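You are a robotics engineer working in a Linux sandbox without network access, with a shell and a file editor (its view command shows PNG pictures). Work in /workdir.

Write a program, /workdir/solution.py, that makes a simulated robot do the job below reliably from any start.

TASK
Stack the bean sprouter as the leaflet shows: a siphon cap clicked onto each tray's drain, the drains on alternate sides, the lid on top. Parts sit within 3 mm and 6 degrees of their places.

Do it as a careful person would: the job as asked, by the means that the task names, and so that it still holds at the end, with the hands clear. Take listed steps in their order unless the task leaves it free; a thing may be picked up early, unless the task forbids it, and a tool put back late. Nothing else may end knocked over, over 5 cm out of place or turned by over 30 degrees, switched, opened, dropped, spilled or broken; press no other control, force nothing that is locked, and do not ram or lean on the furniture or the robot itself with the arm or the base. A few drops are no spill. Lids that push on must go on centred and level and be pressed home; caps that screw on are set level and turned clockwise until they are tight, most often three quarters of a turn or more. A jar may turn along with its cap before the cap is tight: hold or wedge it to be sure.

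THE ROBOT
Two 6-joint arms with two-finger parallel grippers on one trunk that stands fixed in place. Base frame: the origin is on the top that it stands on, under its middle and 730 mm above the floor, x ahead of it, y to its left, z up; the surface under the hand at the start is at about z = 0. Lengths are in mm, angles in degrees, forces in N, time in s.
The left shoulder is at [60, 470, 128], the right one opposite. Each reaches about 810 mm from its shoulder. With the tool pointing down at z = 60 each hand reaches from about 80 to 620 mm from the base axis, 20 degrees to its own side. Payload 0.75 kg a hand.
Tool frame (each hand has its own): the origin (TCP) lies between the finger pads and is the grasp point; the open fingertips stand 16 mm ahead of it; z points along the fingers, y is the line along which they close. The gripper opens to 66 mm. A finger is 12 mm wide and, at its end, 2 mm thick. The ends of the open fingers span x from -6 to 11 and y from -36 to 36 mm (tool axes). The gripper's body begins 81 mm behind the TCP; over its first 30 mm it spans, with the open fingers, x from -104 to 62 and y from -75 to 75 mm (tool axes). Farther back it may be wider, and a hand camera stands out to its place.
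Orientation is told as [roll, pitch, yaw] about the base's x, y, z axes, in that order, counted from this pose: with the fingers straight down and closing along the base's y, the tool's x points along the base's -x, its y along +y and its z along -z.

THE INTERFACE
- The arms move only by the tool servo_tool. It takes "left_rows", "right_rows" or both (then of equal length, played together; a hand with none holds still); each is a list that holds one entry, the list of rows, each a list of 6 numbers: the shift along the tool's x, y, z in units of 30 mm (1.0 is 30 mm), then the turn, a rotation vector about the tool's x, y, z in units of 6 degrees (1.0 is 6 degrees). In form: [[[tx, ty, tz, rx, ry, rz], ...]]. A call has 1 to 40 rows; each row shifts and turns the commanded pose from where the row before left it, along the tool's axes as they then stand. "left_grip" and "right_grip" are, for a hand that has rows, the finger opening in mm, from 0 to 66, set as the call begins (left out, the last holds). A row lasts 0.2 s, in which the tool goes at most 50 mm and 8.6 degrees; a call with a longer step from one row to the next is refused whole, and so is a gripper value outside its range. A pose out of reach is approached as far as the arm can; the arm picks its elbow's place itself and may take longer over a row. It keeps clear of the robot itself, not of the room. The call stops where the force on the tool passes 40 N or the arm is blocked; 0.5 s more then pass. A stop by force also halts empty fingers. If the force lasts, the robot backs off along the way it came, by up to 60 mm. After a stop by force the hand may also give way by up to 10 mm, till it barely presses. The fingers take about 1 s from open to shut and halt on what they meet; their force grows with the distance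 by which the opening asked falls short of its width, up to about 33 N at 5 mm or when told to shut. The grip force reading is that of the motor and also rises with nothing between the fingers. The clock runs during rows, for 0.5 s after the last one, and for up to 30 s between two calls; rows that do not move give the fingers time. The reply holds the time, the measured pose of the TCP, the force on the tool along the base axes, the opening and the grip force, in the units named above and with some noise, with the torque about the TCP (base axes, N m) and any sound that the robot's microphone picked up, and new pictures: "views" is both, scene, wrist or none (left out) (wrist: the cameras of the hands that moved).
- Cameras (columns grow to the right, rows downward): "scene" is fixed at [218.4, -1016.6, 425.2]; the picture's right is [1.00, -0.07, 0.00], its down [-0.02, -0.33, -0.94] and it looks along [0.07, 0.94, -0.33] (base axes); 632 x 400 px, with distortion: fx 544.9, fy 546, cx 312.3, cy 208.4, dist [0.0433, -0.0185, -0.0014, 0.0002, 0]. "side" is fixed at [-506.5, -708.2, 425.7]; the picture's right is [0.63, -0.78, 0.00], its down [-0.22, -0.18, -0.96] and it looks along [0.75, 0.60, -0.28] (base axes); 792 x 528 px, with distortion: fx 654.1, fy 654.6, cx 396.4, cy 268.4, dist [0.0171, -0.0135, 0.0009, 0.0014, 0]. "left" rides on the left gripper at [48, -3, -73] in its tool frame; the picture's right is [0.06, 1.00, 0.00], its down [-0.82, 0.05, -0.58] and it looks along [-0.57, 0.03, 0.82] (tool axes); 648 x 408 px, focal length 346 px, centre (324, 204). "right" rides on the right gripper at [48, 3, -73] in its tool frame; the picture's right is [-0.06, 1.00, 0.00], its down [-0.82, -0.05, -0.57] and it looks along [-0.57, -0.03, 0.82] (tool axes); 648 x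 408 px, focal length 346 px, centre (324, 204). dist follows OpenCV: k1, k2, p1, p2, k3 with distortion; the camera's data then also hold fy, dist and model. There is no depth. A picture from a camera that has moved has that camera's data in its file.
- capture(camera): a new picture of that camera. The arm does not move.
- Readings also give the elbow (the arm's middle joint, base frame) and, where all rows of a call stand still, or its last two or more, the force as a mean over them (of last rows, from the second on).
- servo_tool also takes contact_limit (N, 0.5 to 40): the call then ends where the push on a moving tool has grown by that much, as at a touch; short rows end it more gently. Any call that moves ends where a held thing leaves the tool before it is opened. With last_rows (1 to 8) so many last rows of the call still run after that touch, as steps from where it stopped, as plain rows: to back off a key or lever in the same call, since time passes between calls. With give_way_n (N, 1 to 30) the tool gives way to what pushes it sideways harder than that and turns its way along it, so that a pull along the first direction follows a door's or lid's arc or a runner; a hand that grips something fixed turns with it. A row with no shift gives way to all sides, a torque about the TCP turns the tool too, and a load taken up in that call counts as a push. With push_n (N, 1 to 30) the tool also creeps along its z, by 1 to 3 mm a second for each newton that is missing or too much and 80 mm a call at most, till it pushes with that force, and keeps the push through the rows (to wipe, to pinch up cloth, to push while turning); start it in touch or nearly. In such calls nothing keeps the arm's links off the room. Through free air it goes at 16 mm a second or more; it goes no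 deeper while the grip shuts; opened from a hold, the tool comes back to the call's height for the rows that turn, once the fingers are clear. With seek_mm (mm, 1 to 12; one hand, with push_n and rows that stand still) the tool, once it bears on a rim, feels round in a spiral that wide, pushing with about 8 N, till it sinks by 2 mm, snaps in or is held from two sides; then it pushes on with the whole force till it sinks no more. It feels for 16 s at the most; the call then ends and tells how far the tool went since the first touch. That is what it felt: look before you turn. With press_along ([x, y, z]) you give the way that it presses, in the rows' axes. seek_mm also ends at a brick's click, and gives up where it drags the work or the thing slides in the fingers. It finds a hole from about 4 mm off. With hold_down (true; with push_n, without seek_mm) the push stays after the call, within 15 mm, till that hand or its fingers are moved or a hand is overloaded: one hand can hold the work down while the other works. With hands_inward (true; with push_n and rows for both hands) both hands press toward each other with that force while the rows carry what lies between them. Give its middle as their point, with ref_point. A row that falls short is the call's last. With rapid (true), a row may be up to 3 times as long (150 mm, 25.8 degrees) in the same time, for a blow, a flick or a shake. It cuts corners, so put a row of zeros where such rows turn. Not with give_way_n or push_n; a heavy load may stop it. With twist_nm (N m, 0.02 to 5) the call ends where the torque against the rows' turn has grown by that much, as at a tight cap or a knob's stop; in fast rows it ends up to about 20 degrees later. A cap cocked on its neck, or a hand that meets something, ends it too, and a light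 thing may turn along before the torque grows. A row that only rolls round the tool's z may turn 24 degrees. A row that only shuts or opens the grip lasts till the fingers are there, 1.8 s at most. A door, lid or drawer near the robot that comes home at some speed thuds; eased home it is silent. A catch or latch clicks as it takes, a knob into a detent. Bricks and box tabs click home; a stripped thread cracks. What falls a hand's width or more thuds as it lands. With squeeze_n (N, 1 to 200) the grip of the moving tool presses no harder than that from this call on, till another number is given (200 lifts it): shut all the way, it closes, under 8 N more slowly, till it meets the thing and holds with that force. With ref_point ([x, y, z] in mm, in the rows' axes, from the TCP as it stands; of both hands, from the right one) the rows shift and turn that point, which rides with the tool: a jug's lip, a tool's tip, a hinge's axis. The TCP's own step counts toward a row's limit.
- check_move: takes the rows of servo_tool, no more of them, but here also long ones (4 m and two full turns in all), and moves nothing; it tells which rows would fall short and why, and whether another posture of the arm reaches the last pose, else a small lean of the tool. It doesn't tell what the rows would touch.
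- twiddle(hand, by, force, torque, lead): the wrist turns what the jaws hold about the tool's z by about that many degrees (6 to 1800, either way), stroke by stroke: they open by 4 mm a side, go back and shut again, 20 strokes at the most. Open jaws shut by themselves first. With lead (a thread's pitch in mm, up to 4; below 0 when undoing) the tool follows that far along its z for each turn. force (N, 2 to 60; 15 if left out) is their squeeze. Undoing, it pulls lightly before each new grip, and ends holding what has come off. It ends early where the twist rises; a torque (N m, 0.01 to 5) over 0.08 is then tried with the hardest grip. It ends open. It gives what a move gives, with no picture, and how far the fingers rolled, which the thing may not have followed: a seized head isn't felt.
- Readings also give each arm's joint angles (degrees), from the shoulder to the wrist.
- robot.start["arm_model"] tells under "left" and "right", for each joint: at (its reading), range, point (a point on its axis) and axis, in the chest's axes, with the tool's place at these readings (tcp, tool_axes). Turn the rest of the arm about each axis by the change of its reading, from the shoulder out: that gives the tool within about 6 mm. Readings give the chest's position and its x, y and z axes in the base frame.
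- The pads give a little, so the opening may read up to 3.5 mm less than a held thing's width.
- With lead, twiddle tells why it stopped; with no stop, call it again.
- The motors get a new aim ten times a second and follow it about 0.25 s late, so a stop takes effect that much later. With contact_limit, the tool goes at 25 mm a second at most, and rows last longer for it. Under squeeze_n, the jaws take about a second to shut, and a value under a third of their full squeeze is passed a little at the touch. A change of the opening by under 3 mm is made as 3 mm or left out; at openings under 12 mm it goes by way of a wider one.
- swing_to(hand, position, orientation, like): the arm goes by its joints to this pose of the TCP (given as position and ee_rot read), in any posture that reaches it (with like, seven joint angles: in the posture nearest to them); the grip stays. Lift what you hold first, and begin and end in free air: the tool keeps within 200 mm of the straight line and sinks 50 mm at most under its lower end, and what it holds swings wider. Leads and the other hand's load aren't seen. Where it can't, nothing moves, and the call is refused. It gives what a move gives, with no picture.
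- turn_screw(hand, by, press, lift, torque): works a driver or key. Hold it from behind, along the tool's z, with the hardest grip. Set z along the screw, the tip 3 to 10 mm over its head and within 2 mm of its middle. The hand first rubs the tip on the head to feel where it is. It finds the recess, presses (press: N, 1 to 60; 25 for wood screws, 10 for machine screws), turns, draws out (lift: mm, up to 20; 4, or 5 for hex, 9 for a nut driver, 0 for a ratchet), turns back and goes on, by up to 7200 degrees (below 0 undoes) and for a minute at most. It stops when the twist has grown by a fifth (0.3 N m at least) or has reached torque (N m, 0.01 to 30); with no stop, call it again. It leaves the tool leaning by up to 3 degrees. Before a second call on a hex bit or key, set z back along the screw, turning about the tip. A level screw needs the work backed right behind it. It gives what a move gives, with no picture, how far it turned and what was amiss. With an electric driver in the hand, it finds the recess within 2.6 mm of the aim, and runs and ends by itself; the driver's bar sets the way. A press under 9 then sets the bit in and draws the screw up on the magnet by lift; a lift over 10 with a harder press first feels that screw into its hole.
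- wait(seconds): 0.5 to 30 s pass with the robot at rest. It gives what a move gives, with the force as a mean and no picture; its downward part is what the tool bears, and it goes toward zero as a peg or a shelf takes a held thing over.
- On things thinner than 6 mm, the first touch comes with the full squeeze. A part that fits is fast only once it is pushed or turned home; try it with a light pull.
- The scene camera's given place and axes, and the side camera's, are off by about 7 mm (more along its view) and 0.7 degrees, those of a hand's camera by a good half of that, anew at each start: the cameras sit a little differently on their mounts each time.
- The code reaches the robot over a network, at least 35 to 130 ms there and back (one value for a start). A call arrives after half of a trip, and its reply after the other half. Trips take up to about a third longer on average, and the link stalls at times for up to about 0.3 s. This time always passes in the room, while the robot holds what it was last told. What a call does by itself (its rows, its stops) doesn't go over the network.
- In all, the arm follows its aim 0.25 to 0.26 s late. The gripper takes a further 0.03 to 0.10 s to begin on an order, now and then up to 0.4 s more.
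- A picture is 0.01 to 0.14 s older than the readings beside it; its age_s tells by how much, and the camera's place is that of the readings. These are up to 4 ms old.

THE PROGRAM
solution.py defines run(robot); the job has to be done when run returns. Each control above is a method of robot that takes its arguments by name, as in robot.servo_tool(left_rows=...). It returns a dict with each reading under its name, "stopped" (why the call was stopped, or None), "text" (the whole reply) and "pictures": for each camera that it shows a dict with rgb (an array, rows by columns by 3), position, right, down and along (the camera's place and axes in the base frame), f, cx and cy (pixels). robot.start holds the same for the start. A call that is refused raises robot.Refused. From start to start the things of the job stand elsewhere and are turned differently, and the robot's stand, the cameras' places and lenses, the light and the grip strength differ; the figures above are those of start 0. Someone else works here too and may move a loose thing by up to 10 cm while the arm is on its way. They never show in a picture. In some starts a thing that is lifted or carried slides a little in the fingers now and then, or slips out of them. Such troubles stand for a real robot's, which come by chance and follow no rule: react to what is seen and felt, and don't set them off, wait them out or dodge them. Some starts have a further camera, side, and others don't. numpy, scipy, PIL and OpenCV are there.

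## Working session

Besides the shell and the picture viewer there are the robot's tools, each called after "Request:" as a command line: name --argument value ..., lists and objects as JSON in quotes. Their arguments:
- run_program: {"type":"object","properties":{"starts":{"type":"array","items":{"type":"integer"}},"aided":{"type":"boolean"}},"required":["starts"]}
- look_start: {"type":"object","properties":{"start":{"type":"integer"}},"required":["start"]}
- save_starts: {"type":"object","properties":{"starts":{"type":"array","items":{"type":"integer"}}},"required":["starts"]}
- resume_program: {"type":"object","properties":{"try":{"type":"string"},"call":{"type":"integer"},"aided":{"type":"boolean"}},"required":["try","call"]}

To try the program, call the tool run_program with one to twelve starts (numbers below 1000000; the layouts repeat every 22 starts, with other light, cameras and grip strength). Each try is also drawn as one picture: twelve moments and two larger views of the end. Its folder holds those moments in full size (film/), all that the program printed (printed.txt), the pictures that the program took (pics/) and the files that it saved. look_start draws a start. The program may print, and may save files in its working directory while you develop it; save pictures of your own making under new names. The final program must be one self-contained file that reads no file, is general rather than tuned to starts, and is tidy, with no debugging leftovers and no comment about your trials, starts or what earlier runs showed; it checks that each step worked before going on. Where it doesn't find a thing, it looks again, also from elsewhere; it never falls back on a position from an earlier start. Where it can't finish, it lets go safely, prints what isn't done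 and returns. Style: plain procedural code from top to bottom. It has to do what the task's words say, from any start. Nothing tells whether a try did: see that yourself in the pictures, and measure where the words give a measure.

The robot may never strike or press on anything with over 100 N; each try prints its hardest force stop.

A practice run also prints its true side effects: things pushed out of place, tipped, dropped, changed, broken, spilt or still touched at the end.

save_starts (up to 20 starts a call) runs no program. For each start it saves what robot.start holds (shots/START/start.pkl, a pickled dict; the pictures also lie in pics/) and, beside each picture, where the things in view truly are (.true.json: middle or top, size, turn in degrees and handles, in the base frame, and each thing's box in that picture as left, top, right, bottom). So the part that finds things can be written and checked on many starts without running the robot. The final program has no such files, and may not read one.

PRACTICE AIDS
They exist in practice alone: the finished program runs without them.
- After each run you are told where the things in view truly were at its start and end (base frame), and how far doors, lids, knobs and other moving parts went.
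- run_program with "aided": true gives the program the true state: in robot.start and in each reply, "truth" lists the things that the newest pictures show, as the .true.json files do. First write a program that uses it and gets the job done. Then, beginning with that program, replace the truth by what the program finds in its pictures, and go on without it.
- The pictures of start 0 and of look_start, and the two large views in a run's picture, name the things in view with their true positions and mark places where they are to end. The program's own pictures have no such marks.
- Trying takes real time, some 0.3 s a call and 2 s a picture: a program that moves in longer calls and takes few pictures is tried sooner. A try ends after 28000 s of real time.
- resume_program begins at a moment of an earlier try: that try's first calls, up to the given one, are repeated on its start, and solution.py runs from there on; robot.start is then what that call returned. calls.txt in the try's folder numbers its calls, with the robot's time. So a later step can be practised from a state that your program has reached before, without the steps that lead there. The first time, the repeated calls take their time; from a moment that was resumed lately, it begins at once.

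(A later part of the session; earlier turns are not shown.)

```bash
cd /workdir; sed -n 1,360p src/p6_steps.py
```

```text
# ---------------------------------------------------------------- looking for things

SURVEY = [(380, -390, -20, 15, 360), (370, -420, -90, 20, 350), (190, -390, -120, 25, 340), (260, -200, -90, 20, 330),
          (400, -120, 10, 15, 330), (300, -30, 20, 30, 360), (330, -180, 45, 25, 360), (230, 0, 90, 30, 350),
          (240, -10, 150, 25, 330), (160, -160, 180, 20, 340), (310, -370, 130, 10, 330)]


def views_from(hand, poses):
    """Pictures from those of the poses to which there is a free way."""
    views = []
    for pose in poses:
        if find_way(hand, pose):
            go(hand, pose)
            views.append(look(hand))
    go(hand, park(hand))
    return views


def sweep(hand, turned=0):
    """Pictures of this hand's half of the table."""
    side = SIDE[hand]
    return views_from(hand, [view_pose(hand, (x, y * side, 20), bearing * side + turned, slant, distance)
                             for x, y, bearing, slant, distance in SURVEY])


def views_round(hand, place):
    """Pictures of a place from three sides."""
    poses = [pose for pose, _, _ in viewpoints(hand, place, (15, 30), 340, obstacles(hand), 12)]
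    chosen = sorted(poses, key=lambda pose: travel(hand, pose))[:1]
    while 0 < len(chosen) < 3:
        chosen.append(max(poses, key=lambda pose: min(np.linalg.norm(pose - other) for other in chosen)))
    return views_from(hand, chosen)


def look_at(hand, target, slants, distance, cost=lambda sight: 0):
    """A picture of the target from the viewpoint that is best for the cost, a free sight and the way to it."""
    boxes, options = obstacles(hand), []
    for pose, _, _ in viewpoints(hand, target, slants, distance, boxes):
        sight = unit(carry(pose, MOUNT[hand][:3, 3]) - target)
        blocked = max(0, 11 - distances(target + np.arange(27, distance, 4)[:, None] * sight, boxes).min())
        options.append((cost(sight) + 100 * blocked + travel(hand, pose) + whim(40), pose))
    if not options:
        raise Retry('the %s hand has no room to look' % hand)
    go(hand, min(options, key=lambda option: option[0])[1])
    return look(hand)


def nearer_hand(place):
    return 'left' if place[1] > 0 else 'right'


def loose_caps():
    return [name for name in CAPS if name in where]


def tidy(pose):
    """A cap's pose with a small lean taken for a fault of the eye."""
    axis = pose[:3, 2]
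    return cap_frame(pose[:3, 3], posture(pose) * UP if posture(pose) else unit(axis * [1, 1, abs(axis[2]) > .17]))


def note_caps(views):
    """Notes the caps in the views that are not known yet. True if all are known then."""
    tray = stack[-1]
    if tray in TRAYS and tray not in capped:
        offsets = [cap_offset(view, where[tray]) for view in views if in_picture(view, carry(where[tray], DRAIN))]
        offsets = [offset for offset in offsets if offset is not None]
        if offsets and np.linalg.norm(np.median(offsets, 0)) < 6:
            capped.append(tray)
    for place in red_places(views):
        names = [name for name in CAPS if name not in where]
        known = [where[name][:3, 3] for name in loose_caps()] + [carry(where[name], DRAIN) for name in capped]
        if len(known) < 3 and all(np.linalg.norm((place - other)[:2]) > 15 for other in known):
            found = fit_cap(views, place)
            if found and all(np.linalg.norm(found[0][:3, 3] - other) > 15 for other in known):
                where[names[0]] = tidy(found[0])
    return len(loose_caps()) + len(capped) >= 3


def move_stack(pose):
    """Notes a new place for the stack, from the pose of its top part."""
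    change = level(pose, 0) @ inverse(level(where[stack[-1]], 0))
    for name in stack:
        where[name] = change @ where[name]


def note_box(views, name):
    """Notes a tray's, the dish's or the lid's new pose, on the table or on the stack. True if the views show it."""
    old = where[name]
    area = (np.linalg.norm(GRID[..., :2] - old[:2, 3], axis=2) < 260).astype(np.float32)
    for other in ('dish', 'lid'):
        area = blank_out(area, where[other], 75, 55) if name in ('dish', 'lid') and other != name else area
    heights = [old[2, 3]] if name in stack else [0, 15, where[stack[-1]][2, 3] + TOP[stack[-1]]]
    score, _, fits = max((find_box(views, name, area, (20, 20, 8, 8, 8, 10), z) for z in heights), key=lambda f: f[0])
    if not fits:
        return False
    pose = facing(max(fits, key=merit)['pose'], old)
    if name in TRAYS and name not in capped and sprout_side(views, name, pose) < 0:
        pose = pose @ turn(2, 180)
    note('found', name, pose[:3, 3], heading(pose[:3, 0]), lean(pose), score)
    if name in stack:
        move_stack(pose)
    else:
        where[name] = level(pose, 0) if lean(pose) < 4 and pose[2, 3] < 6 else pose
    return True


def find_again(name):
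    """Looks for a lost thing round its last place, then all over the table."""
    place = where[name][:3, 3]
    hand, views = nearer_hand(place - [0, 60 * name.startswith('cap'), 0]), []
    if name.startswith('cap'):
        del where[name]
    for stage in range(3):
        views += views_round(hand, place + 10 * UP) if stage == 0 else sweep(hand if stage == 1 else OTHER[hand])
        if name == 'rack':
            return note_rack(views, np.linalg.norm(GRID - place, axis=2) < 200)
        if note_box(views, name) if name in TOP else note_caps(views):
            return None
    if name in TOP and name not in stack:
        raise GiveUp('the %s is nowhere to be seen' % name)
    return None


def miss(name):
    """Gives the present step up, as a thing is not where it should be."""
    lost.append(name)
    raise Retry('%s is not where it was' % name)


def expect_nothing_moved():
    if lost:
        raise Retry('%s has moved' % lost[0])


def survey(_):
    views = []
    for turned in (0, 15):
        views += sweep('left', turned) + sweep('right', turned)
        where.clear()
        make_sense_of(views)
        missing = [name for name in TOP if name not in where]
        if not missing and note_caps(views):
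            break
    lost.clear()
    if missing:
        raise GiveUp('not found: ' + ', '.join(missing))


# ---------------------------------------------------------------- taking and letting go

def holds(hand):
    size = arm[hand]['size']
    return max(size - 4, .6) < opening(hand) < size + 2.5


def take(hand, name, grasp, width, size, pose):
    """Goes down from just above the grasp, shuts the fingers and lifts; pose is the thing's."""
    check(hand, settle(hand, raised(grasp, 22), 1.5, 3))
    slide(hand, raised(grasp, 2), width)
    check(hand, settle(hand, grasp, 1.2, 3))
    set_grip(hand, 0)
    arm[hand].update(size=size, width=width)
    note('grip', name, opening(hand), to_steps(inverse(grasp) @ tool(hand))[:3])
    if not holds(hand):
        miss(name)
    where[name] = pose
    arm[hand].update(load=name, held=inverse(tool(hand)) @ pose)
    slide(hand, raised(tool(hand), 25))


def let_go(hand, width, height=40):
    where[arm[hand]['load']] = tool(hand) @ arm[hand]['held']
    arm[hand]['load'] = None
    set_grip(hand, width)
    slide(hand, raised(tool(hand), height))


def put_down(hand, goal):
    """Sets the load down from just above its goal."""
    name, pose = arm[hand]['load'], goal @ inverse(arm[hand]['held'])
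    slide(hand, over(hand, pose, 8))
    lower(hand, pose[2, 3] - 1)
    ease_off(hand)
    let_go(hand, min(arm[hand]['width'], opening(hand) + 18), 35)
    where[name] = shift(*where[name][:2, 3] - goal[:2, 3], 0) @ goal


def drop_off(hand):
    """Lowers the load onto whatever is below it and lets go."""
    name, boxes = arm[hand]['load'], obstacles(hand)
    points, depth = carry(tool(hand), np.vstack([load_points(hand), hand_points(opening(hand))])), 0
    while min(distances(points - depth * UP, boxes).min(), points[:, 2].min() - depth) > 1:
        depth += 1
    follow(hand, line(hand, tool(hand), raised(tool(hand), -depth)), 8.)
    lost.append(name)
    let_go(hand, opening(hand) + 18)


def clear_hand(hand):
    """Puts back what the hand holds, or notes it as lost where it fell, and parks the hand."""
    state, name = arm[hand], arm[hand]['load']
    if name:
        set_grip(hand, 0)
        spins = range(0, 360, 30) if name.startswith('cap') else [0]
        goals = (shift(*where[name][:3, 3]) @ turn(2, spin) @ shift(*-where[name][:3, 3]) @ where[name] for spin in spins)
        goal = next((goal for goal in goals if find_way(hand, raised(goal, 30) @ inverse(state['held']))), None)
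        if not holds(hand):
            where[name], state['load'] = level(tool(hand) @ state['held'], 0), None
            lost.append(name)
        elif goal is None:
            drop_off(hand)
        else:
            go(hand, raised(goal, 30) @ inverse(state['held']), 20.)
            put_down(hand, goal)
    if np.linalg.norm(tool(hand)[:3, 3] - park(hand)[:3, 3]) > 25:
        if state['grip'] == 0 and opening(hand) > .6:
            set_grip(hand, opening(hand) + 14)
        go(hand, park(hand))
    if state['grip'] < 66:
        set_grip(hand, 66)


# ---------------------------------------------------------------- trays and lid

SEATED = 4.3


def seats_of(name):
    """A tray's drain has to be on the other side than the one below. The first goes the way round that suits all."""
    pose = seat(name, where[BELOW[name]])
    if name != 'green':
        return [pose @ turn(2, 180)] + [pose] * (name == 'lid')

    def ease(first):
        layers = [raised(first, 40 * k) @ turn(2, 180 * k) for k in range(3)]
        scores = [plan_carry(nearer_hand(where[tray][:3, 3]), tray, [layers[k]], dict(zip(TRAYS[:k], layers)))[0]
                  for k, tray in enumerate(TRAYS)]
        drain = carry(layers[2], DRAIN)
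        press = max((score for score, _, _ in ways_to_press(drain)), default=-60)
        stretch = np.linalg.norm(drain[:2] - [60, -470])
        return sum(scores) + 2 * min(scores) + 3 * press - max(0, stretch - 480) / 3

    return [max((pose, pose @ turn(2, 180)), key=ease)]


def plan_box(name):
    """Looks at a tray or the lid. Gives the hand, the grasp and the seat for it."""
    seats, hand = seats_of(name), nearer_hand(where[name][:3, 3])
    hand = max(HANDS, key=lambda other: plan_carry(other, name, seats)[0] + 8 * (other == hand))
    view = look_at(hand, where[name][:3, 3] + 20 * UP, (15, 30), 310)
    fit = fit_outline(view, name, where[name], (15, 15, .3 if where[name][2, 3] < 3 else 2, .5, .5, 8), (45, 24, 12, 6))
    if not fit or fit['match'] < .5:
        miss(name)
    note('look', name, to_steps(inverse(where[name]) @ fit['pose']), round(fit['match'], 2), round(fit['whole'], 2), '%.1f' % sprout_side([view], name, fit['pose']))
    where[name] = fit['pose']
    if name in TRAYS and sprout_side([view], name, fit['pose']) < -.5:
        where[name] = where[name] @ turn(2, 180)
    expect_nothing_moved()
    score, grasp, goal = plan_carry(hand, name, seats)
    if grasp is None:
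        raise Retry('no grasp takes the %s to its seat' % name)
    note('plan', hand, '%.0f' % score, (grasp @ PAD)[:3, 3], '%.0f' % lean(grasp @ DOWN), thickness(name, grasp))
    return hand, grasp, goal


def take_box(hand, name, grasp):
    go(hand, raised(where[name] @ grasp, 45))
    fit = fit_outline(look(hand), name, where[name], (8, 8, 2, 1, 1, 4), (20, 10, 6))
    note('above', fit and (to_steps(inverse(where[name]) @ fit['pose']), round(fit['match'], 2), round(fit['whole'], 2)))
    if not fit or fit['match'] < .4 or np.linalg.norm(fit['pose'][:3, 3] - where[name][:3, 3]) > 9:
        miss(name)
    expect_nothing_moved()
    take(hand, name, where[name] @ grasp, thickness(name, grasp) + 30, thickness(name, grasp), where[name])


def watch_pose(eye, name, holder):
    """Where the idle hand goes to see the other one, whose tool is at the holder's pose, set a part on the stack."""
    lower_pose = where[BELOW[name]]
    target = lower_pose[:3, 3] + 40 * UP
    other_hand = np.vstack([carry(raised(holder, z), hand_points(40)) for z in (0, 45)])

    def cost(viewpoint):
        pose, bearing, slant = viewpoint
        beside = np.abs(carry(inverse(lower_pose) @ pose, MOUNT[eye][:3, 3])[:2]) - [75, 55]
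        grazing = np.clip(np.minimum(beside + 20, 65 - beside), 0, 25).sum()
        room = distances(other_hand, as_boxes(arm_boxes(eye, pose))).min()
        behind = abs(wrap(bearing - heading(holder[:3, 3] - target))) * (name != 'lid')
        return (grazing + behind / 8 + abs(slant - 45) / 2 + max(0, 15 - in_range(solve(eye, pose)))
                + 2 * max(0, 30 - room) + whim(4))

    options = viewpoints(eye, target, (35, 45, 55), 320, obstacles(eye, other_at=holder), 33 if name == 'lid' else 27)
    pose = next((pose for pose, _, _ in sorted(options, key=cost)[:6] if find_way(eye, pose)), None)
    if pose is None:
        raise Retry('the %s hand has no room to watch' % eye)
    return pose


def wiggle(hand, goal, radius):
    """Takes the load round its goal in a spiral that dies away."""
    share = np.linspace(0, 1, 41)[1:]
    sizes = radius * np.minimum(1, np.minimum(4 * share, 2.2 * (1 - share)))
    path = [goal @ shift(size * np.cos(angle), size * np.sin(angle), 0) @ turn(2, .3 * size * np.sin(angle * 5 / 3))
            for size, angle in zip(sizes, 8 * np.pi * share)]
    check(hand, follow(hand, [solve(hand, pose @ inverse(arm[hand]['held'])) for pose in path], 2.))


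def gap(goal, pose):
    """How far the highest corner stands above its seat, or the middle beside it."""
    off = inverse(goal) @ pose
    return max(carry(off, ring(75, 55, 5, 0, 2))[:, 2].max(), np.linalg.norm(off[:2, 3]) - 1)


def fit_part(view, name, guess):
    """The pose of a tray or the lid that may be tilted; None if the picture does not show it near the guess."""
    if name == 'lid':
        fit = fit_lid(view, guess, (6, 6, 6, 3, 3, 3))
    else:
        fit = fit_outline(view, name, guess, (6, 6, 6, 3, 3, 3), (40, 24, 12, 6))
    note('  part', fit and (to_steps(inverse(DEV['goal']) @ fit['pose']), round(fit['match'], 2), 'gap %.1f' % gap(DEV['goal'], fit['pose'])))
    return fit['pose'] if fit and fit['match'] > .4 else None


def watch(hand):
    """The pose of this hand's load as the other hand's camera sees it."""
    state = arm[hand]
    pose = fit_part(look(OTHER[hand]), state['load'], tool(hand) @ state['held'])
    if pose is None or not holds(hand):
        raise Retry('the %s is not seen in the hand' % state['load'])
    state['held'] = inverse(tool(hand)) @ pose
    return pose


def nest(hand, goal):
    """Lowers the load from just above its goal and works it into its seat."""
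    state = arm[hand]
    for within, rounds in ((2, 3), (.9, 12)):
        check(hand, settle(hand, over(hand, raised(goal, FOOT) @ inverse(state['held']), 6), within, rounds, .3))
        watch(hand)
    expect_nothing_moved()
    check(hand, lower(hand, (goal @ inverse(state['held']))[2, 3] - 1))
    for radius, most in ((3, 2.2), (5, SEATED), (6, SEATED)):
        if gap(goal, watch(hand)) < most:
            return
        wiggle(hand, raised(goal, -1), radius)
    if gap(goal, watch(hand)) > SEATED:
        raise Retry('the %s does not go into its seat' % state['load'])


def stack_middle(view, lid):
    """The lid's seat straight above the lowest parts of the stack, at the height at which this camera sees the lid."""
    usual = facing(seat('lid', where['orange']), lid)
    rise = lid[2, 3] - usual[2, 3]
    green = fit_outline(view, 'green', raised(where['green'], rise), (5, 5, .05, .02, .02, 1), (12, 6))
    if green is None:
        return level(lid, lid[2, 3])
    guess = level(green['pose'], rise)
    dish = fit_outline(view, 'dish', guess, (1, 1, .05, .02, .02, .5), ()) or green
```

```bash
cd /workdir; sed -n 360,700p src/p6_steps.py; cat src/dev.py; cat tools/mk.sh tools/data.py tools/ed.py
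```

```text
    dish = fit_outline(view, 'dish', guess, (1, 1, .05, .02, .02, .5), ()) or green
    note('  base', [(f['pose'][:2, 3], round(f['match'], 2)) for f in (green, dish)], shear())
    return level(shift(*(guess[:3, 3] + 2 * dish['pose'][:3, 3]) / 3 - usual[:3, 3]) @ usual, lid[2, 3])


def straighten(hand, goal):
    """Each seat has some play. Swaying the lid, just clear of its seat, about the stack's middle lines the trays up."""
    state, eye = arm[hand], OTHER[hand]
    middle = stack_middle(look(eye), goal)
    for _ in range(3):
        set_grip(hand, 0)
        watch(hand)
        for sway in (2.5, -2, 0):
            pose = level(middle, goal[2, 3] + 2) @ shift(sway, sway, 0)
            check(hand, settle(hand, pose @ inverse(state['held']), .7, 6, .4))
        ease_off(hand)
        set_grip(hand, state['size'] + 20)
        view = look(eye)
        lid = fit_part(view, 'lid', middle)
        if lid is None:
            break
        middle = stack_middle(view, lid)
        note('  off', (lid - middle)[:3, 3])
        if np.linalg.norm((lid - middle)[:2, 3]) < 1.3:
            break
    return level(middle, goal[2, 3])


def covered(name):
    """Whether something lies on this part of the stack."""
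    return name in stack and any(where[other][2, 3] > where[name][2, 3] + 20 for other in TOP
                                 if np.linalg.norm((where[other] - where[name])[:2, 3]) < 70)


def stack_up(name):
    """Sets a tray or the lid on the stack, while the other hand's camera guides it and checks its seat."""
    free_caps()
    hand, grasp, goal = plan_box(name)
    eye, below = OTHER[hand], BELOW[name]
    go(eye, watch_pose(eye, name, goal @ grasp))
    take_box(hand, name, grasp)
    DEV['tag'] = 'ref ' + name
    fit = fit_outline(look(eye), below, where[below], (8, 8, 3, .15, .15, 5))
    DEV['tag'] = 'set ' + name
    if not fit or fit['match'] < (.2 if covered(below) else .4):
        miss(below)
    note('ref', to_steps(inverse(where[below]) @ fit['pose']), round(fit['match'], 2), round(fit['whole'], 2))
    goal = DEV['goal'] = facing(seat(name, fit['pose']), goal)
    move_stack(fit['pose'])
    go(hand, raised(goal, 32) @ inverse(arm[hand]['held']))
    watch(hand)
    nest(hand, goal)
    if name == 'lid':
        goal = straighten(hand, goal)
    let_go(hand, arm[hand]['size'] + 22)
    DEV['tag'] = 'after ' + name
    pose = fit_part(look(eye), name, where[name])
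    DEV['tag'] = ''
    if pose is None or gap(goal, pose) > SEATED:
        miss(name)
    where[name] = facing(seat(name, where[below]), goal)
    stack.append(name)
    move_stack(pose)
    sounds.clear()


# ---------------------------------------------------------------- caps

def inspect_cap(name):
    """Looks at a cap's end from close by, to be sure of its place and of where its mouth is."""
    pose = where[name]
    view = look_at(nearer_hand(pose[:3, 3] - [0, 60, 0]), pose[:3, 3], (25, 40, 52), 200,
                   lambda sight: -600 * min(abs(sight @ pose[:3, 2]), .8))
    fits = cap_fits([view], pose)
    if not fits:
        miss(name)
    seen, vote = blend(fits, pose, (3, 3, 3, 4, 4, 4)), bore_vote(fits[0])
    note('inspect', name, pose[:3, 3], to_steps(inverse(pose) @ seen), 'vote %.2f' % vote, round(fits[0]['match'], 2))
    where[name] = tidy(cap_frame(seen[:3, 3], seen[:3, 2] * (-1 if vote < 0 else 1)))
    expect_nothing_moved()


def take_cap(hand, name, width, grasp, cap):
    set_grip(hand, width)
    go(hand, raised(grasp, 35))
    fits = cap_fits([look(hand)], cap)
    seen = blend(fits, cap, (3, 3, 3, 5, 5, 5))
    note('above cap', seen[:3, 3] - cap[:3, 3], 'axis %.0f' % lean(inverse(cap) @ seen), fits and ('vote %.2f' % bore_vote(fits[0]), round(fits[0]['match'], 2)))
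    if not fits or lean(inverse(cap) @ seen) > 12 or bore_vote(fits[0]) < -.5:
        miss(name)
    expect_nothing_moved()
    move = shift(*seen[:3, 3] - cap[:3, 3])
    take(hand, name, move @ grasp, width, 23 if abs(grasp[:3, 1] @ cap[:3, 2]) > .7 else 18, move @ cap)


def see_held_cap(hand):
    """A picture from the hand, by which the cap's pose between the fingers is brought up to date."""
    state, view = arm[hand], look(hand)
    if not holds(hand):
        raise Retry('the cap has left the fingers')
    for pivot in (0, 25, -25):
        guess = tool_of(view) @ PAD @ turn(1, pivot) @ inverse(PAD) @ state['held']
        fit = fit_outline(view, 'cap', guess, (3, .5, 3, 1, 8, 1), (24, 12, 6, 4))
        note('  in hand', pivot, fit and (to_steps(inverse(state['held']) @ state['mount'] @ fit['seen']), round(fit['match'], 2), round(fit['whole'], 2)))
        if fit and fit['match'] > .5:
            state['held'] = state['mount'] @ fit['seen']
            break
    return view


def cap_edge(view):
    """The picture row at which the held cap's top ends between the fingers."""
    state = arm[view['hand']]
    middle = project(view, carry(inverse(state['mount']) @ state['held'], CAP_LENGTH / 2 * UP))
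    red = pixels(mask_of(view, 'cap'), middle + np.stack(np.meshgrid(np.arange(-5, 6.), np.arange(60.)), -1))
    return middle[1] + red.mean(1).sum()


def move_cap(hand, name, width, grasp, cap, goal):
    take_cap(hand, name, width, grasp, cap)
    go(hand, raised(goal, 30) @ inverse(arm[hand]['held']), 20.)
    DEV['tag'] = 'put'
    see_held_cap(hand)
    DEV['tag'] = ''
    expect_nothing_moved()
    put_down(hand, goal)
    where[name] = tidy(where[name])


def see_tray(view, tray):
    """Notes the stack's place from a picture of the top tray's drain end, and gives that tray's pose."""
    if arm[view['hand']]['load']:
        hide(view, mask_of(view, 'open'), load_points(view['hand']))
    fit = fit_outline(view, tray, where[tray], (8, 8, 2, .5, .5, 3), (40, 20, 10, 6))
    note('  tray', fit and (to_steps(inverse(where[tray]) @ fit['pose']), round(fit['match'], 2), round(fit['whole'], 2)))
    if not fit or fit['match'] < .4:
        miss(tray)
    offset = hole_offset(view, fit['pose'])
    note('  hole', offset)
    pose = fit['pose'] if offset is None else fit['pose'] @ shift(*offset)
    move_stack(pose)
    return pose


def slip_on(tray):
    """Slips the held cap over the tray's drain and lets go."""
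    state, name, lifted = arm['right'], arm['right']['load'], tool('right')
    mouth, edge, doubted = shift(0, 0, -CAP_LENGTH / 2), None, False
    for aside in ((0, 0), (0, 0), (0, 0), (2, 0), (-2, 0), (0, 2), (0, -2)):
        if edge is None:
            DEV['tag'] = 'lifted'
            edge = cap_edge(see_held_cap('right'))
            room, goal = best_spin(where[tray] @ shift(*DRAIN), state['held'], obstacles('right'))
            note('  spin', '%.0f' % room, '%.0f' % lean(goal @ inverse(state['held']) @ DOWN))
            if room < 2:
                raise Retry('the cap has turned in the fingers')
            go('right', raised(goal, 55) @ inverse(state['held'] @ mouth))
        DEV['tag'] = 'hover ' + tray
        view = look('right')
        DEV['tag'] = 'slip ' + tray
        note('  edge %.1f' % (cap_edge(view) - edge))
        doubted = not doubted and abs(cap_edge(view) - edge) > 4
        if doubted or not holds('right'):
            go('right', lifted)
            edge = None
            continue
        goal[:3, 3] = carry(see_tray(view, tray), DRAIN)
        expect_nothing_moved()
        pose = goal @ shift(*aside, 0) @ inverse(state['held'] @ mouth)
        slide('right', raised(pose, 10))
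        check('right', settle('right', over('right', pose, 6), .8, 16, .25))
        note('  aim', (tool('right') @ state['held'] @ mouth)[:3, 3] - goal[:3, 3], cap_truth(tray))
        stopped = lower('right', pose[2, 3] - 6)
        for _ in range(2):
            if not stopped and tool('right')[2, 3] > pose[2, 3] - 7:
                stopped = bear_down('right', 4)
        note('  low', (tool('right') @ state['held'] @ mouth)[:3, 3] - goal[:3, 3], cap_truth(tray))
        if tool('right')[2, 3] < pose[2, 3] - 5:
            capped.append(tray)
            state['load'] = None
            del where[name]
            set_grip('right', 28)
            return slide('right', raised(tool('right'), 50))
        check('right', stopped)
        slide('right', raised(pose, 55))
    raise Retry('the cap does not go over the drain')


def next_move(name, placed=None):
    """Hand and plan of the move that brings a cap nearer to standing free on its mouth; None if there is none."""
    later = obstacles('right', [name], {'tower': where['dish']}, park('left'))
    for hand in ('right', 'left'):
        boxes = obstacles(hand, [name], placed, park(OTHER[hand]))
        plan = hand == 'right' and plan_standing(name, boxes, later) or plan_laying(hand, name, boxes, later)
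        if plan:
            return hand, plan
    return None


def free_caps():
    """Moves the caps that the grown stack would wall in."""
    for name in loose_caps():
        if not next_move(name, {'tower': where['dish']}) and next_move(name):
            inspect_cap(name)
            move = next_move(name)
            if move:
                clear_hand(OTHER[move[0]])
                move_cap(move[0], name, *move[1])
            for hand in HANDS:
                clear_hand(hand)


def bring_cap(tray):
    """Gets a loose cap to stand on its mouth, takes it from above and slips it over the tray's drain."""
    if not loose_caps():
        note_caps(sweep('right', 15) + sweep('left', 15))

    def ease(name):
        grasps = cap_grasps(name, [0, 20, -20], obstacles('right', [name]))
        in_tray = any(np.linalg.norm((where[name] - where[other])[:2, 3]) < 55 for other in TRAYS)
        return (grasps[0][0] if grasps else -20) + 100 * in_tray + 10 * posture(where[name])

    name = next((name for name in sorted(loose_caps(), key=ease, reverse=True)
                 if plan_fitting(name, tray, obstacles('right', [name])) or next_move(name)), None)
    if name is None:
        raise GiveUp('no loose cap is within reach')
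    inspect_cap(name)
    for _ in range(4):
        plan = plan_fitting(name, tray, obstacles('right', [name], other_at=park('left')))
        move = ('right', plan) if plan else next_move(name)
        if not move:
            break
        clear_hand(OTHER[move[0]])
        if plan:
            take_cap('right', name, *plan)
            return slip_on(tray)
        move_cap(move[0], name, *move[1])
    raise Retry('there is no way to take the cap')


def press_cap(tray):
    """Presses the cap on the drain home with the shut fingertips."""
    expected = carry(where[tray], DRAIN)
    ways = ways_to_press(expected)
    if not ways:
        raise Retry('no hand has room to press the cap')
    _, hand, pose = max(ways, key=lambda way: way[0])
    clear_hand(OTHER[hand])
    go(hand, raised(pose, 45))
    DEV['tag'] = 'press ' + tray
    view = look(hand)
    seen = see_tray(view, tray)
    offset = cap_offset(view, seen)
    note('  on drain', hand, offset, cap_truth(tray))
    if offset is None or np.linalg.norm(offset) > 8:
        capped.remove(tray)
        name = next(name for name in CAPS if name not in where)
        where[name] = shift(*expected)
        miss(name)
    pose = shift(*carry(seen, DRAIN + offset) - expected) @ pose
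    slide(hand, raised(pose, 10), 0)
    check(hand, settle(hand, raised(pose, 6), 1.2, 6, .3))
    stopped = lower(hand, pose[2, 3] - 5)
    for depth in range(8):
        if stopped or 'snap' in ' '.join(sounds):
            break
        stopped = bear_down(hand, 4)
    note('  pressed', depth, (tool(hand) - pose)[:3, 3], set(sounds), reading[hand + '_contact_force'], reading['stopped'], cap_truth(tray))
    slide(hand, raised(pose, 45))
    DEV['tag'] = ''
    if 'snap' not in ' '.join(sounds):
        raise Retry('the cap has not clicked')


def fit_siphon(tray):
    if tray not in capped:
        bring_cap(tray)
    press_cap(tray)


# ---------------------------------------------------------------- the job

def persist(step, name, tries=8):
    """Does a step, and begins it anew, with empty hands and all lost things found, when it goes wrong."""
    setbacks.clear()
    while len(setbacks) < tries:
        try:
            for hand in sorted(HANDS, key=lambda hand: (not find_way(hand, park(hand)), bool(arm[hand]['load']))):
                clear_hand(hand)
            while lost:
                lost.sort(key=lambda other: other in stack)
                if lost[0] in where and not covered(lost[0]):
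                    find_again(lost[0])
                lost[:] = [other for other in lost if other != lost[0]]
            return step(name)
        except (Retry, robot.Refused, np.linalg.LinAlgError, cv2.error) as trouble:
            print('Trying again: %s.' % trouble)
            setbacks.append(trouble)
    raise GiveUp('it went wrong %d times' % tries)


def withdraw(hand):
    """Empties the hand and takes it away, as far as that can be done."""
    for way_out in (clear_hand, drop_off, clear_hand):
        try:
            if way_out is clear_hand or arm[hand]['load']:
                way_out(hand)
        except (Retry, robot.Refused) as trouble:
            print('While letting go: %s.' % trouble)


def run(given):
    global robot
    robot = given
    begin_arms()
    steps = [('find the parts', survey, None)]
    for tray in TRAYS:
        steps += [('stack the %s tray' % tray, stack_up, tray), ('click a cap into the %s tray' % tray, fit_siphon, tray)]
    steps += [('put the lid on', stack_up, 'lid'), ('clear the hands', lambda _: None, None)]
    for done, (_, step, name) in enumerate(steps):
        try:
            note('==', _)
            persist(step, name)
        except GiveUp as reason:
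            for hand in HANDS:
                withdraw(hand)
            print('Giving up: %s. Not done: %s.' % (reason, '; '.join(words for words, _, _ in steps[done:])))
            return
    print('The sprouter is stacked.')


# ---- development wrapper
import pickle, time, os, sys, traceback
LOG=[]; DEV={'tag':''}
np.set_printoptions(suppress=True,precision=1,linewidth=170,legacy='1.25')
class Logged:
    def __init__(s,r): s.r=r; s.start=r.start; s.Refused=r.Refused; LOG.append(dict(name='start',args={},r=r.start,tag=''))
    def __getattr__(s,name):
        def call(**a):
            r=getattr(s.r,name)(**a)
            LOG.append(dict(name=name,args=a,r=r,tag=DEV['tag'],cmd={h:arm[h].get('command') for h in HANDS},where=dict(where),arm={h:dict(arm[h]) for h in HANDS},state=(list(stack),list(capped),list(lost))))
            if r.get('truth'): DEV['truth']=r['truth']
            if r.get('stopped') or r.get('heard'): note('!!',(r.get('stopped') or '')[:90],r.get('heard',''))
            return r
        return call
def truth(name): return [t for t in DEV['truth'] or [] if name in t['name']]
def cap_truth(tray):
    t=truth(tray); c=truth('siphon')
    if not t or not c: return ''
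    d=carry(shift(*t[0]['centre'])@turn(2,t[0]['yaw']),[45,0,2]); c=min(c,key=lambda c:np.linalg.norm(c['centre']-d))
    return 'T%s t%d'%(c['centre']-d+[0,0,-11.5],c['tilt'])
def shear():
    T={n:t for t in DEV['truth'] or [] for n in ('dish','green','yellow','orange','lid') if n in t['name']}
    if len(T)<5: return ''
    c=np.array(T['dish']['centre'])
    return 'T%s '%c[:2]+' '.join('%d:%d'%tuple(np.subtract(T[n]['centre'],c)[:2]) for n in ('green','yellow','orange','lid'))+' z%d'%T['lid']['centre'][2]
def start_number(): return int(os.getcwd().split('start')[-1].split('_')[0])
NOTES=[]
def note(*a): NOTES.append(" ".join(" ".join(str(x) for x in (len(LOG)-1,)+a).replace("array(","").replace("(","").replace(")","").replace(",","").split()))
_print=print
def print(*a): note('>>',*a); _print(len(LOG)-1,*a)
_run=run
def run(r):
    DEV['truth']=r.start.get('truth')
    try: _run(Logged(r))
    except Exception: note(traceback.format_exc()); raise
    finally:
        pickle.dump(LOG,open('log.pkl','wb')); open('notes.txt','w').write('\n'.join(NOTES)+'\n')
def restore(run,k):
    L=pickle.load(open('/workdir/runs/%s/log.pkl'%run,'rb')); e=L[k]; where.update(e['where']); reading.update([x for x in L[:k+1] if x['name']!='capture'][-1]['r']); stack[:],capped[:],lost[:]=e['state']
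    for h in HANDS:
        arm[h].update(e['arm'][h])
        if e['r'].get('stopped') and h+'_rows' in e['args']: arm[h].update(command=forward(h,motors(h)),bias=np.zeros(6))
cd /workdir; python3 tools/build.py p1_arm p2_plan p3_vision p4_survey p4b_caps p5_move p6_steps "$@" dev; python3 -c "import solution"
python3 tools/lint.py
import sys,glob,pickle,time; sys.path.insert(0,'/workdir/tools')
import numpy as np, cv2
from build import load
from mont import mont
np.set_printoptions(suppress=True,precision=2,linewidth=170)
cv2.setNumThreads(1)
def logs(st): return pickle.load(open(sorted(glob.glob(f'/workdir/runs/009_start{st}/log.pkl')+glob.glob(f'/workdir/runs/01[01]_start{st}/log.pkl'))[0],'rb'))
def views_of(S,L,tag):
    V=[]
    for e in L:
        if e['tag']!=tag: continue
        S.reading.update(e['r'])
        for h in e['r']['pictures']:
            if len(e['args'][h+'_rows'][0])==40 and np.abs(e['args'][h+'_rows'][0][-1]).max()>1e-6: continue
            V.append(S.view_of(h,e['r']))
    return V
def true_poses(S,L):
    out={}; k=0; T=[]
    for e in L:
        for t in e['r'].get('truth',[]):
            if not any(u['name']==t['name'] and np.allclose(u['centre'],t['centre'],atol=3) for u in T): T.append(t)
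    for t in T:
        for n in ('dish','green','yellow','orange','lid','rack','leaflet'):
            if n in t['name']: out[n]=S.shift(*t['centre'][:2],0)@S.turn(2,t['yaw']+(90 if n=='rack' else 0))
        if 'siphon' in t['name']: out['cap%d'%k]=t; k+=1
    return out
def bgr(S,v): return np.clip(S.image_of(v),0,255).astype(np.uint8)[...,::-1].copy()
ALL=['p1_arm','p2_plan','p3_vision','p4_survey','p4b_caps','p5_move','p6_steps']
def openlog(run): return pickle.load(open(glob.glob('/workdir/runs/%s/log.pkl'%run)[0],'rb'))
def fresh():
    S=load(ALL); S.note=lambda *a:None; S.DEV={}; return S
def at(S,L,k):
    """restore state at call k; gives the view if it is a capture"""
    e=L[k]; S.where.clear(); S.where.update(e['where']); S.stack[:],S.capped[:],S.lost[:]=e['state']
    for h in S.HANDS: S.arm[h].update(e['arm'][h])
    j=k
    while L[j]['name']=='capture': j-=1
    S.reading.update(L[j]['r'])
    if e['name']=='capture': return S.view_of(e['args']['camera'],e['r'])
def load_(S,e):
    S.where.clear(); S.where.update(e['where']); S.stack[:],S.capped[:],S.lost[:]=e['state']
    for h in S.HANDS: S.arm[h].update(e['arm'][h])
    S.reading.update(e['rd']); return S.view_of(e['args']['camera'],e['r'])
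def edit(f,pairs):
    p='/workdir/src/'+f+'.py'; s=open(p).read()
    for a,b in pairs:
        if isinstance(a,tuple):
            i=s.index(a[0]); j=s.index(a[1],i) if a[1] else len(s); s=s[:i]+b+s[j:]
        else:
            assert a in s,(f,a); s=s.replace(a,b)
    open(p,'w').write(s)
```

```bash
cd /workdir; cat tools/ev_cache.py tools/ev_fits.py tools/ev_show.py tools/ov.py tools/sum.py; ls runs | tail -60 | tr '\n' ' '; df -h . | tail -1; free -m
```

```text
import sys; sys.path.insert(0,'/workdir/tools')
from data import *
import os
# caches the pictures that go with notes of the given kinds: ev_cache.py out kinds(comma) runs...
out=[]; kinds=sys.argv[2].split(',')
for pat in sys.argv[3:]:
    for d in sorted(glob.glob('/workdir/runs/'+pat)):
        run=os.path.basename(d); L=openlog(run); step=''
        lines=open(d+'/notes.txt').read().split('\n') if os.path.exists(d+'/notes.txt') else open(d+'/printed.txt').read().split('\n')
        for l in lines:
            w=l.split()
            if len(w)<2 or not w[0].isdigit(): continue
            if w[1]=='==': step=' '.join(w[2:])
            kind='abovecap' if w[1:3]==['above','cap'] else w[1]
            k=int(w[0])
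            if kind in kinds and L[k]['name']=='capture':
                j=k
                while L[j]['name']=='capture': j-=1
                out.append((run,k,kind,step,[dict(name='x',r={a:b for a,b in L[j]['r'].items() if a!='pictures'}),L[k]]))
pickle.dump(out,open('/workdir/tmp/%s.pkl'%sys.argv[1],'wb')); print(len(out))
import sys; sys.path.insert(0,'/workdir/tools')
from ov import *
S=fresh(); D=pickle.load(open('/workdir/tmp/fits.pkl','rb')); R={}
for run,k,kind,step,L in D:
    name=[n for n in ('green','yellow','orange','lid') if n in step][0]
    v=at(S,L,1)
    if kind=='ref': name=S.BELOW[name]
    if name not in S.TRAYS: continue
    if kind=='tray' and S.arm[v['hand']]['load']: S.hide(v,S.mask_of(v,'open'),S.load_points(v['hand']))
    sp,re={'look':((15,15,.3 if S.where[name][2,3]<3 else 2,.5,.5,8),(45,24,12,6)),'above':((8,8,2,1,1,4),(20,10,6)),'ref':((8,8,3,.15,.15,5),(24,12,6)),'tray':((8,8,2,.5,.5,3),(40,20,10,6))}[kind]
    f=S.fit_outline(v,name,S.where[name],sp,re)
    R[run,k]=(kind,name,f and (S.to_steps(S.inverse(S.where[name])@f['pose']),f['match'],f['whole']))
pickle.dump(R,open('/workdir/tmp/fits_%s.pkl'%sys.argv[1],'wb'))
for kind in ('look','above','ref','tray'):
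    for name in S.TRAYS:
        r=[x[2] for x in R.values() if x[:2]==(kind,name)]; g=[x for x in r if x]
        if g: print(kind,name,len(r),'none',len(r)-len(g),'match',np.percentile([x[1] for x in g],[0,10,50]),'rms',np.sqrt(np.mean([x[0]**2 for x in g],0)))
if len(sys.argv)>2:
    O=pickle.load(open('/workdir/tmp/fits_%s.pkl'%sys.argv[2],'rb'))
    for key in R:
        a,b=O[key][2],R[key][2]
        if bool(a)!=bool(b) or a and (np.abs(a[0]-b[0])[:3].max()>1 or abs(a[1]-b[1])>.12): print(key,R[key][:2],a and (a[0][:3],round(a[1],2)),'->',b and (b[0][:3],round(b[1],2)))
import sys; sys.path.insert(0,'/workdir/tools')
from ov import *
S=fresh(); D=pickle.load(open('/workdir/tmp/fits.pkl','rb')); ims=[]
for run,k,kind,step,L in D:
    if '%s:%d'%(run,k) not in sys.argv: continue
    name=[n for n in ('green','yellow','orange','lid') if n in step][0]
    v=at(S,L,1)
    if kind=='ref': name=S.BELOW[name]
    if kind=='tray' and S.arm[v['hand']]['load']: S.hide(v,S.mask_of(v,'open'),S.load_points(v['hand']))
    sp,re={'look':((15,15,.3 if S.where[name][2,3]<3 else 2,.5,.5,8),(45,24,12,6)),'above':((8,8,2,1,1,4),(20,10,6)),'ref':((8,8,3,.15,.15,5),(24,12,6)),'tray':((8,8,2,.5,.5,3),(40,20,10,6))}[kind]
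    f=S.fit_outline(v,name,S.where[name],sp,re)
    im=draw(S,v,f); cv2.putText(im,'%s:%d'%(run,k),(5,30),0,1,(255,255,255),2)
    ims+=[im,cv2.cvtColor(cv2.resize((S.mask_of(v,name)*255).astype(np.uint8),None,fx=2,fy=2),cv2.COLOR_GRAY2BGR)]
save(ims,2,800)
import sys; sys.path.insert(0,'/workdir/tools')
from data import *
def draw(S,v,fit,im=None,col=(0,255,255)):
    if im is None: im=cv2.resize(bgr(S,v),None,fx=2,fy=2,interpolation=cv2.INTER_CUBIC)
    if fit is None: return im
    model=S.outline(fit['name'],fit['pose'][2,3])
    _,pl,_=S.silhouette(v,fit['seen'],model,3)
    for p in pl: cv2.circle(im,tuple(int(x) for x in np.clip(p*2,-9999,9999)),1,(255,0,0),-1)
    for p,m in zip(fit['edges'],fit['miss']): cv2.circle(im,tuple(int(x) for x in p*2),2,col if abs(m)<1 else (0,0,255),-1)
    return im
def save(ims,cols,w=None,name='a'):
    if w: ims=[cv2.resize(i,(w,w*i.shape[0]//i.shape[1]),interpolation=cv2.INTER_AREA) for i in ims]
    while len(ims)%cols: ims.append(ims[0]*0)
    cv2.imwrite('/workdir/tmp/%s.png'%name,np.vstack([np.hstack(ims[i:i+cols]) for i in range(0,len(ims),cols)]))
import sys,os; sys.path.insert(0,'/workdir/tools')
from data import *
# one line a try: end offsets from the dish, straightening rounds, slip-on attempts, presses, hardest reading
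for d in sorted(sum([glob.glob('/workdir/runs/%s_start*'%a) for a in sys.argv[1:]],[])):
    L=pickle.load(open(d+'/log.pkl','rb')); T={}; N=[l.split() for l in open(d+'/notes.txt') if l.strip()]
    for e in L:
        for t in e['r'].get('truth') or []:
            for n in ('dish','green','yellow','orange','lid'):
                if n in t['name']: T[n]=np.array(t['centre'])
    F=max((np.linalg.norm(e['r'].get(h+'_contact_force',0)),k) for k,e in enumerate(L) for h in ('left','right') if e['name']=='servo_tool')
    c=lambda w:sum(l[1:2]==[w] for l in N)
    off=[T[n][:2]-T['dish'][:2] for n in ('green','yellow','orange','lid')]
    print(os.path.basename(d),' '.join('%d:%d'%tuple(o) for o in off),'max %.1f'%max(np.linalg.norm(o) for o in off),'rounds',c('off'),'hover',c('edge'),'slips',c('low'),'press',[l[2] for l in N if l[1:2]==['pressed']],'F %.0f@%d'%F,'retry',c('>>')-1)
029_start14 030_start11 031_start26 031_start35 031_start38 031_start39 031_start40 031_start41 031_start42 031_start43 032_start35 032_start41 032_start44 032_start45 032_start46 032_start47 032_start49 032_start53 032_start56 032_start59 032_start61 032_start65 033_start70 033_start72 033_start73 033_start74 033_start76 033_start77 033_start79 033_start80 033_start82 033_start84 033_start85 033_start86 034_start100 034_start103 034_start70 034_start77 034_start79 034_start84 034_start88 034_start89 034_start90 034_start91 034_start93 034_start97 035_start70 036_start70 037_start104 037_start105 037_start106 037_start107 037_start108 037_start109 037_start114 037_start116 037_start117 037_start118 037_start120 037_start124 /dev/vda        252G   16G   66G  20% /
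               total        used        free      shared  buff/cache   available
Mem:            3984         364        1058          13        2816        3619
Swap:              0           0           0
```

```bash
cd /workdir; for s in 118 120; do echo == $s; sed -n '/put the lid/,$p' runs/037_start$s/notes.txt | cut -c1-190; done
```

```text
== 118
403 == put the lid on
407 look lid [-0.6 -0.1 0.1 0.2 -0.2 0.1] 1.0 0.99 -0.1
407 plan right 24 [ 0. 0. 23.] 0 16
410 above [ 1.5 -0.2 0.5 0. 0.1 0. ] 1.01 0.4
418 grip lid 15.2 [-1.3 -1.2 1.9]
420 ref [-0.8 0.8 0.6 0. -0. 0.2] 0.94 0.81
422 part [ 5.3 2.3 33.5 -1.4 0.4 -0.7] 0.5 'gap 35.3'
426 part [-2.4 1.5 12.1 0.1 -0.2 0.1] 0.5 'gap 12.4'
428 part [-1.3 0.2 12. -0.3 -0.7 0.1] 0.5 'gap 13.2'
430 part [-1.5 -0.6 2.2 0. 0.5 -0. ] 0.5 'gap 2.8'
433 part [ 0.2 2.8 0.3 -0.5 -0.2 0.2] 0.5 'gap 1.8'
434 base [[298.4 -16.1] 0.25 [299.3 -15.1] 0.24] T[294. -17.] -1:-1 -2:-2 -3:-2 -3:-2 z175
436 part [ 0.3 2.7 0.1 -0.4 -0.3 0.1] 0.5 'gap 1.7'
455 part [ 2.7 -0.5 -1.2 -0.4 0.1 0.1] 0.5 'gap 1.7'
455 base [[297.7 -14.7] 0.26 [299.3 -15.3] 0.24] T[294. -17.] 0:1 0:0 1:0 0:1 z174
455 off [ 0.5 -0.5 0. ]
458 part [ 2.2 -0.3 1.7 -0.2 3.5 -0.1] 0.72 'gap 6.5'
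458 >> Trying again: lid is not where it was.
512 >> Giving up: the lid is nowhere to be seen. Not done: put the lid on; clear the hands.
== 120
390 == put the lid on
394 look lid [-0.4 -0.5 0.1 0.8 -0. 0.2] 1.0 1.0 -0.3
394 plan right 24 [ 0. 0. 23.] 0 16
397 above [ 1.9 1.3 0.2 -1.2 0.3 -0.1] 1.0 0.38
401 grip lid 15.4 [ 0.7 0.9 -0.1]
403 ref [-0.5 -0.1 0.7 0. -0.2 0.3] 0.95 0.95
405 part [ 2.6 -5.9 34.4 -2.7 0.1 -0.8] 0.45 'gap 37.1'
409 part [-3.1 -0.5 12.7 0. -0.4 0.2] 0.42 'gap 13.2'
413 part [-0. -0.8 12.4 0.1 -0.8 0.1] 0.38 'gap 13.4'
413 >> Trying again: the lid is not seen in the hand.
426 look lid [-0.8 -1.9 0.1 -0.3 -0. 0.3] 1.0 1.0 -0.1
426 plan right 25 [ 0. 0. 23.] 0 16
429 above [ 1.6 0.4 -0.1 -0.9 0.4 -0.1] 1.0 0.38
435 grip lid 15.4 [ 0.4 -0.1 0.5]
437 ref [ 0.4 0.1 0.9 0. -0.2 0.1] 0.93 0.93
439 part [ 1. -2.7 34.5 -2. -0.1 -0.4] 0.4 'gap 36.6'
439 >> Trying again: the lid is not seen in the hand.
453 look lid [-0. -1.9 -0. 0.3 0. -0.3] 1.0 1.0 -0.7
453 plan right 24 [ 0. 0. 23.] 10 16
456 above [ 0.8 2.1 0.1 -0.8 0.1 -0.2] 0.99 0.35
463 grip lid 15.4 [ 1.2 -1.2 1.3]
465 ref [ 0.2 0. 1.1 0. -0.3 -0.1] 0.93 0.93
468 part [ 3.7 6.9 34.1 0.9 0.4 -0.8] 0.5 'gap 35.5'
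472 part [ 1.2 -0.1 11.5 0. 0.4 0.1] 0.42 'gap 12.0'
473 part [ 1.2 -0.1 11.5 0. 0.3 0.1] 0.4 'gap 12.0'
473 >> Trying again: the lid is not seen in the hand.
487 look lid [-4.3 -0.6 0.2 0.2 0.7 0.3] 1.0 0.98 0.4
487 plan right 23 [ 0. 0. 23.] 0 16
490 above [ 0.8 1.3 0. -1. -0.6 0.3] 1.0 0.39
498 grip lid 15.4 [-0.2 0.3 0.6]
500 ref [-0.7 -0.2 1.3 0.1 -0.2 -0.2] 0.84 0.84
503 part [ 3.1 2.1 36.3 0.6 -0.1 -0.6] 0.5 'gap 36.9'
507 part [ 2.9 -0.5 11.2 -0. 0.1 0.1] 0.48 'gap 11.3'
511 part [ 0.1 -0.3 13.1 -0.3 0.9 -0. ] 0.48 'gap 14.5'
513 part [-3.6 -0.1 5. 0.1 0.3 0. ] 0.5 'gap 5.5'
516 part [ 0.7 -0.9 -1.2 0.5 0.8 -0.1] 0.5 'gap 0.3'
517 base [[206.7 12.9] 0.32 [207.1 14.3] 0.25] T[207. 12.] 0:-1 1:-2 1:-2 1:-2 z175
519 part [ 1. -1. -1.2 0.4 0.9 -0.1] 0.5 'gap 0.4'
539 part [-2.9 -1.7 1.5 0.6 2.8 -0.2] 0.4 'gap 5.7'
542 part [-3.1 -1.7 1.7 0.5 2.9 -0.2] 0.55 'gap 5.9'
542 >> Trying again: lid is not where it was.
596 >> Giving up: the lid is nowhere to be seen. Not done: put the lid on; clear the hands.
```

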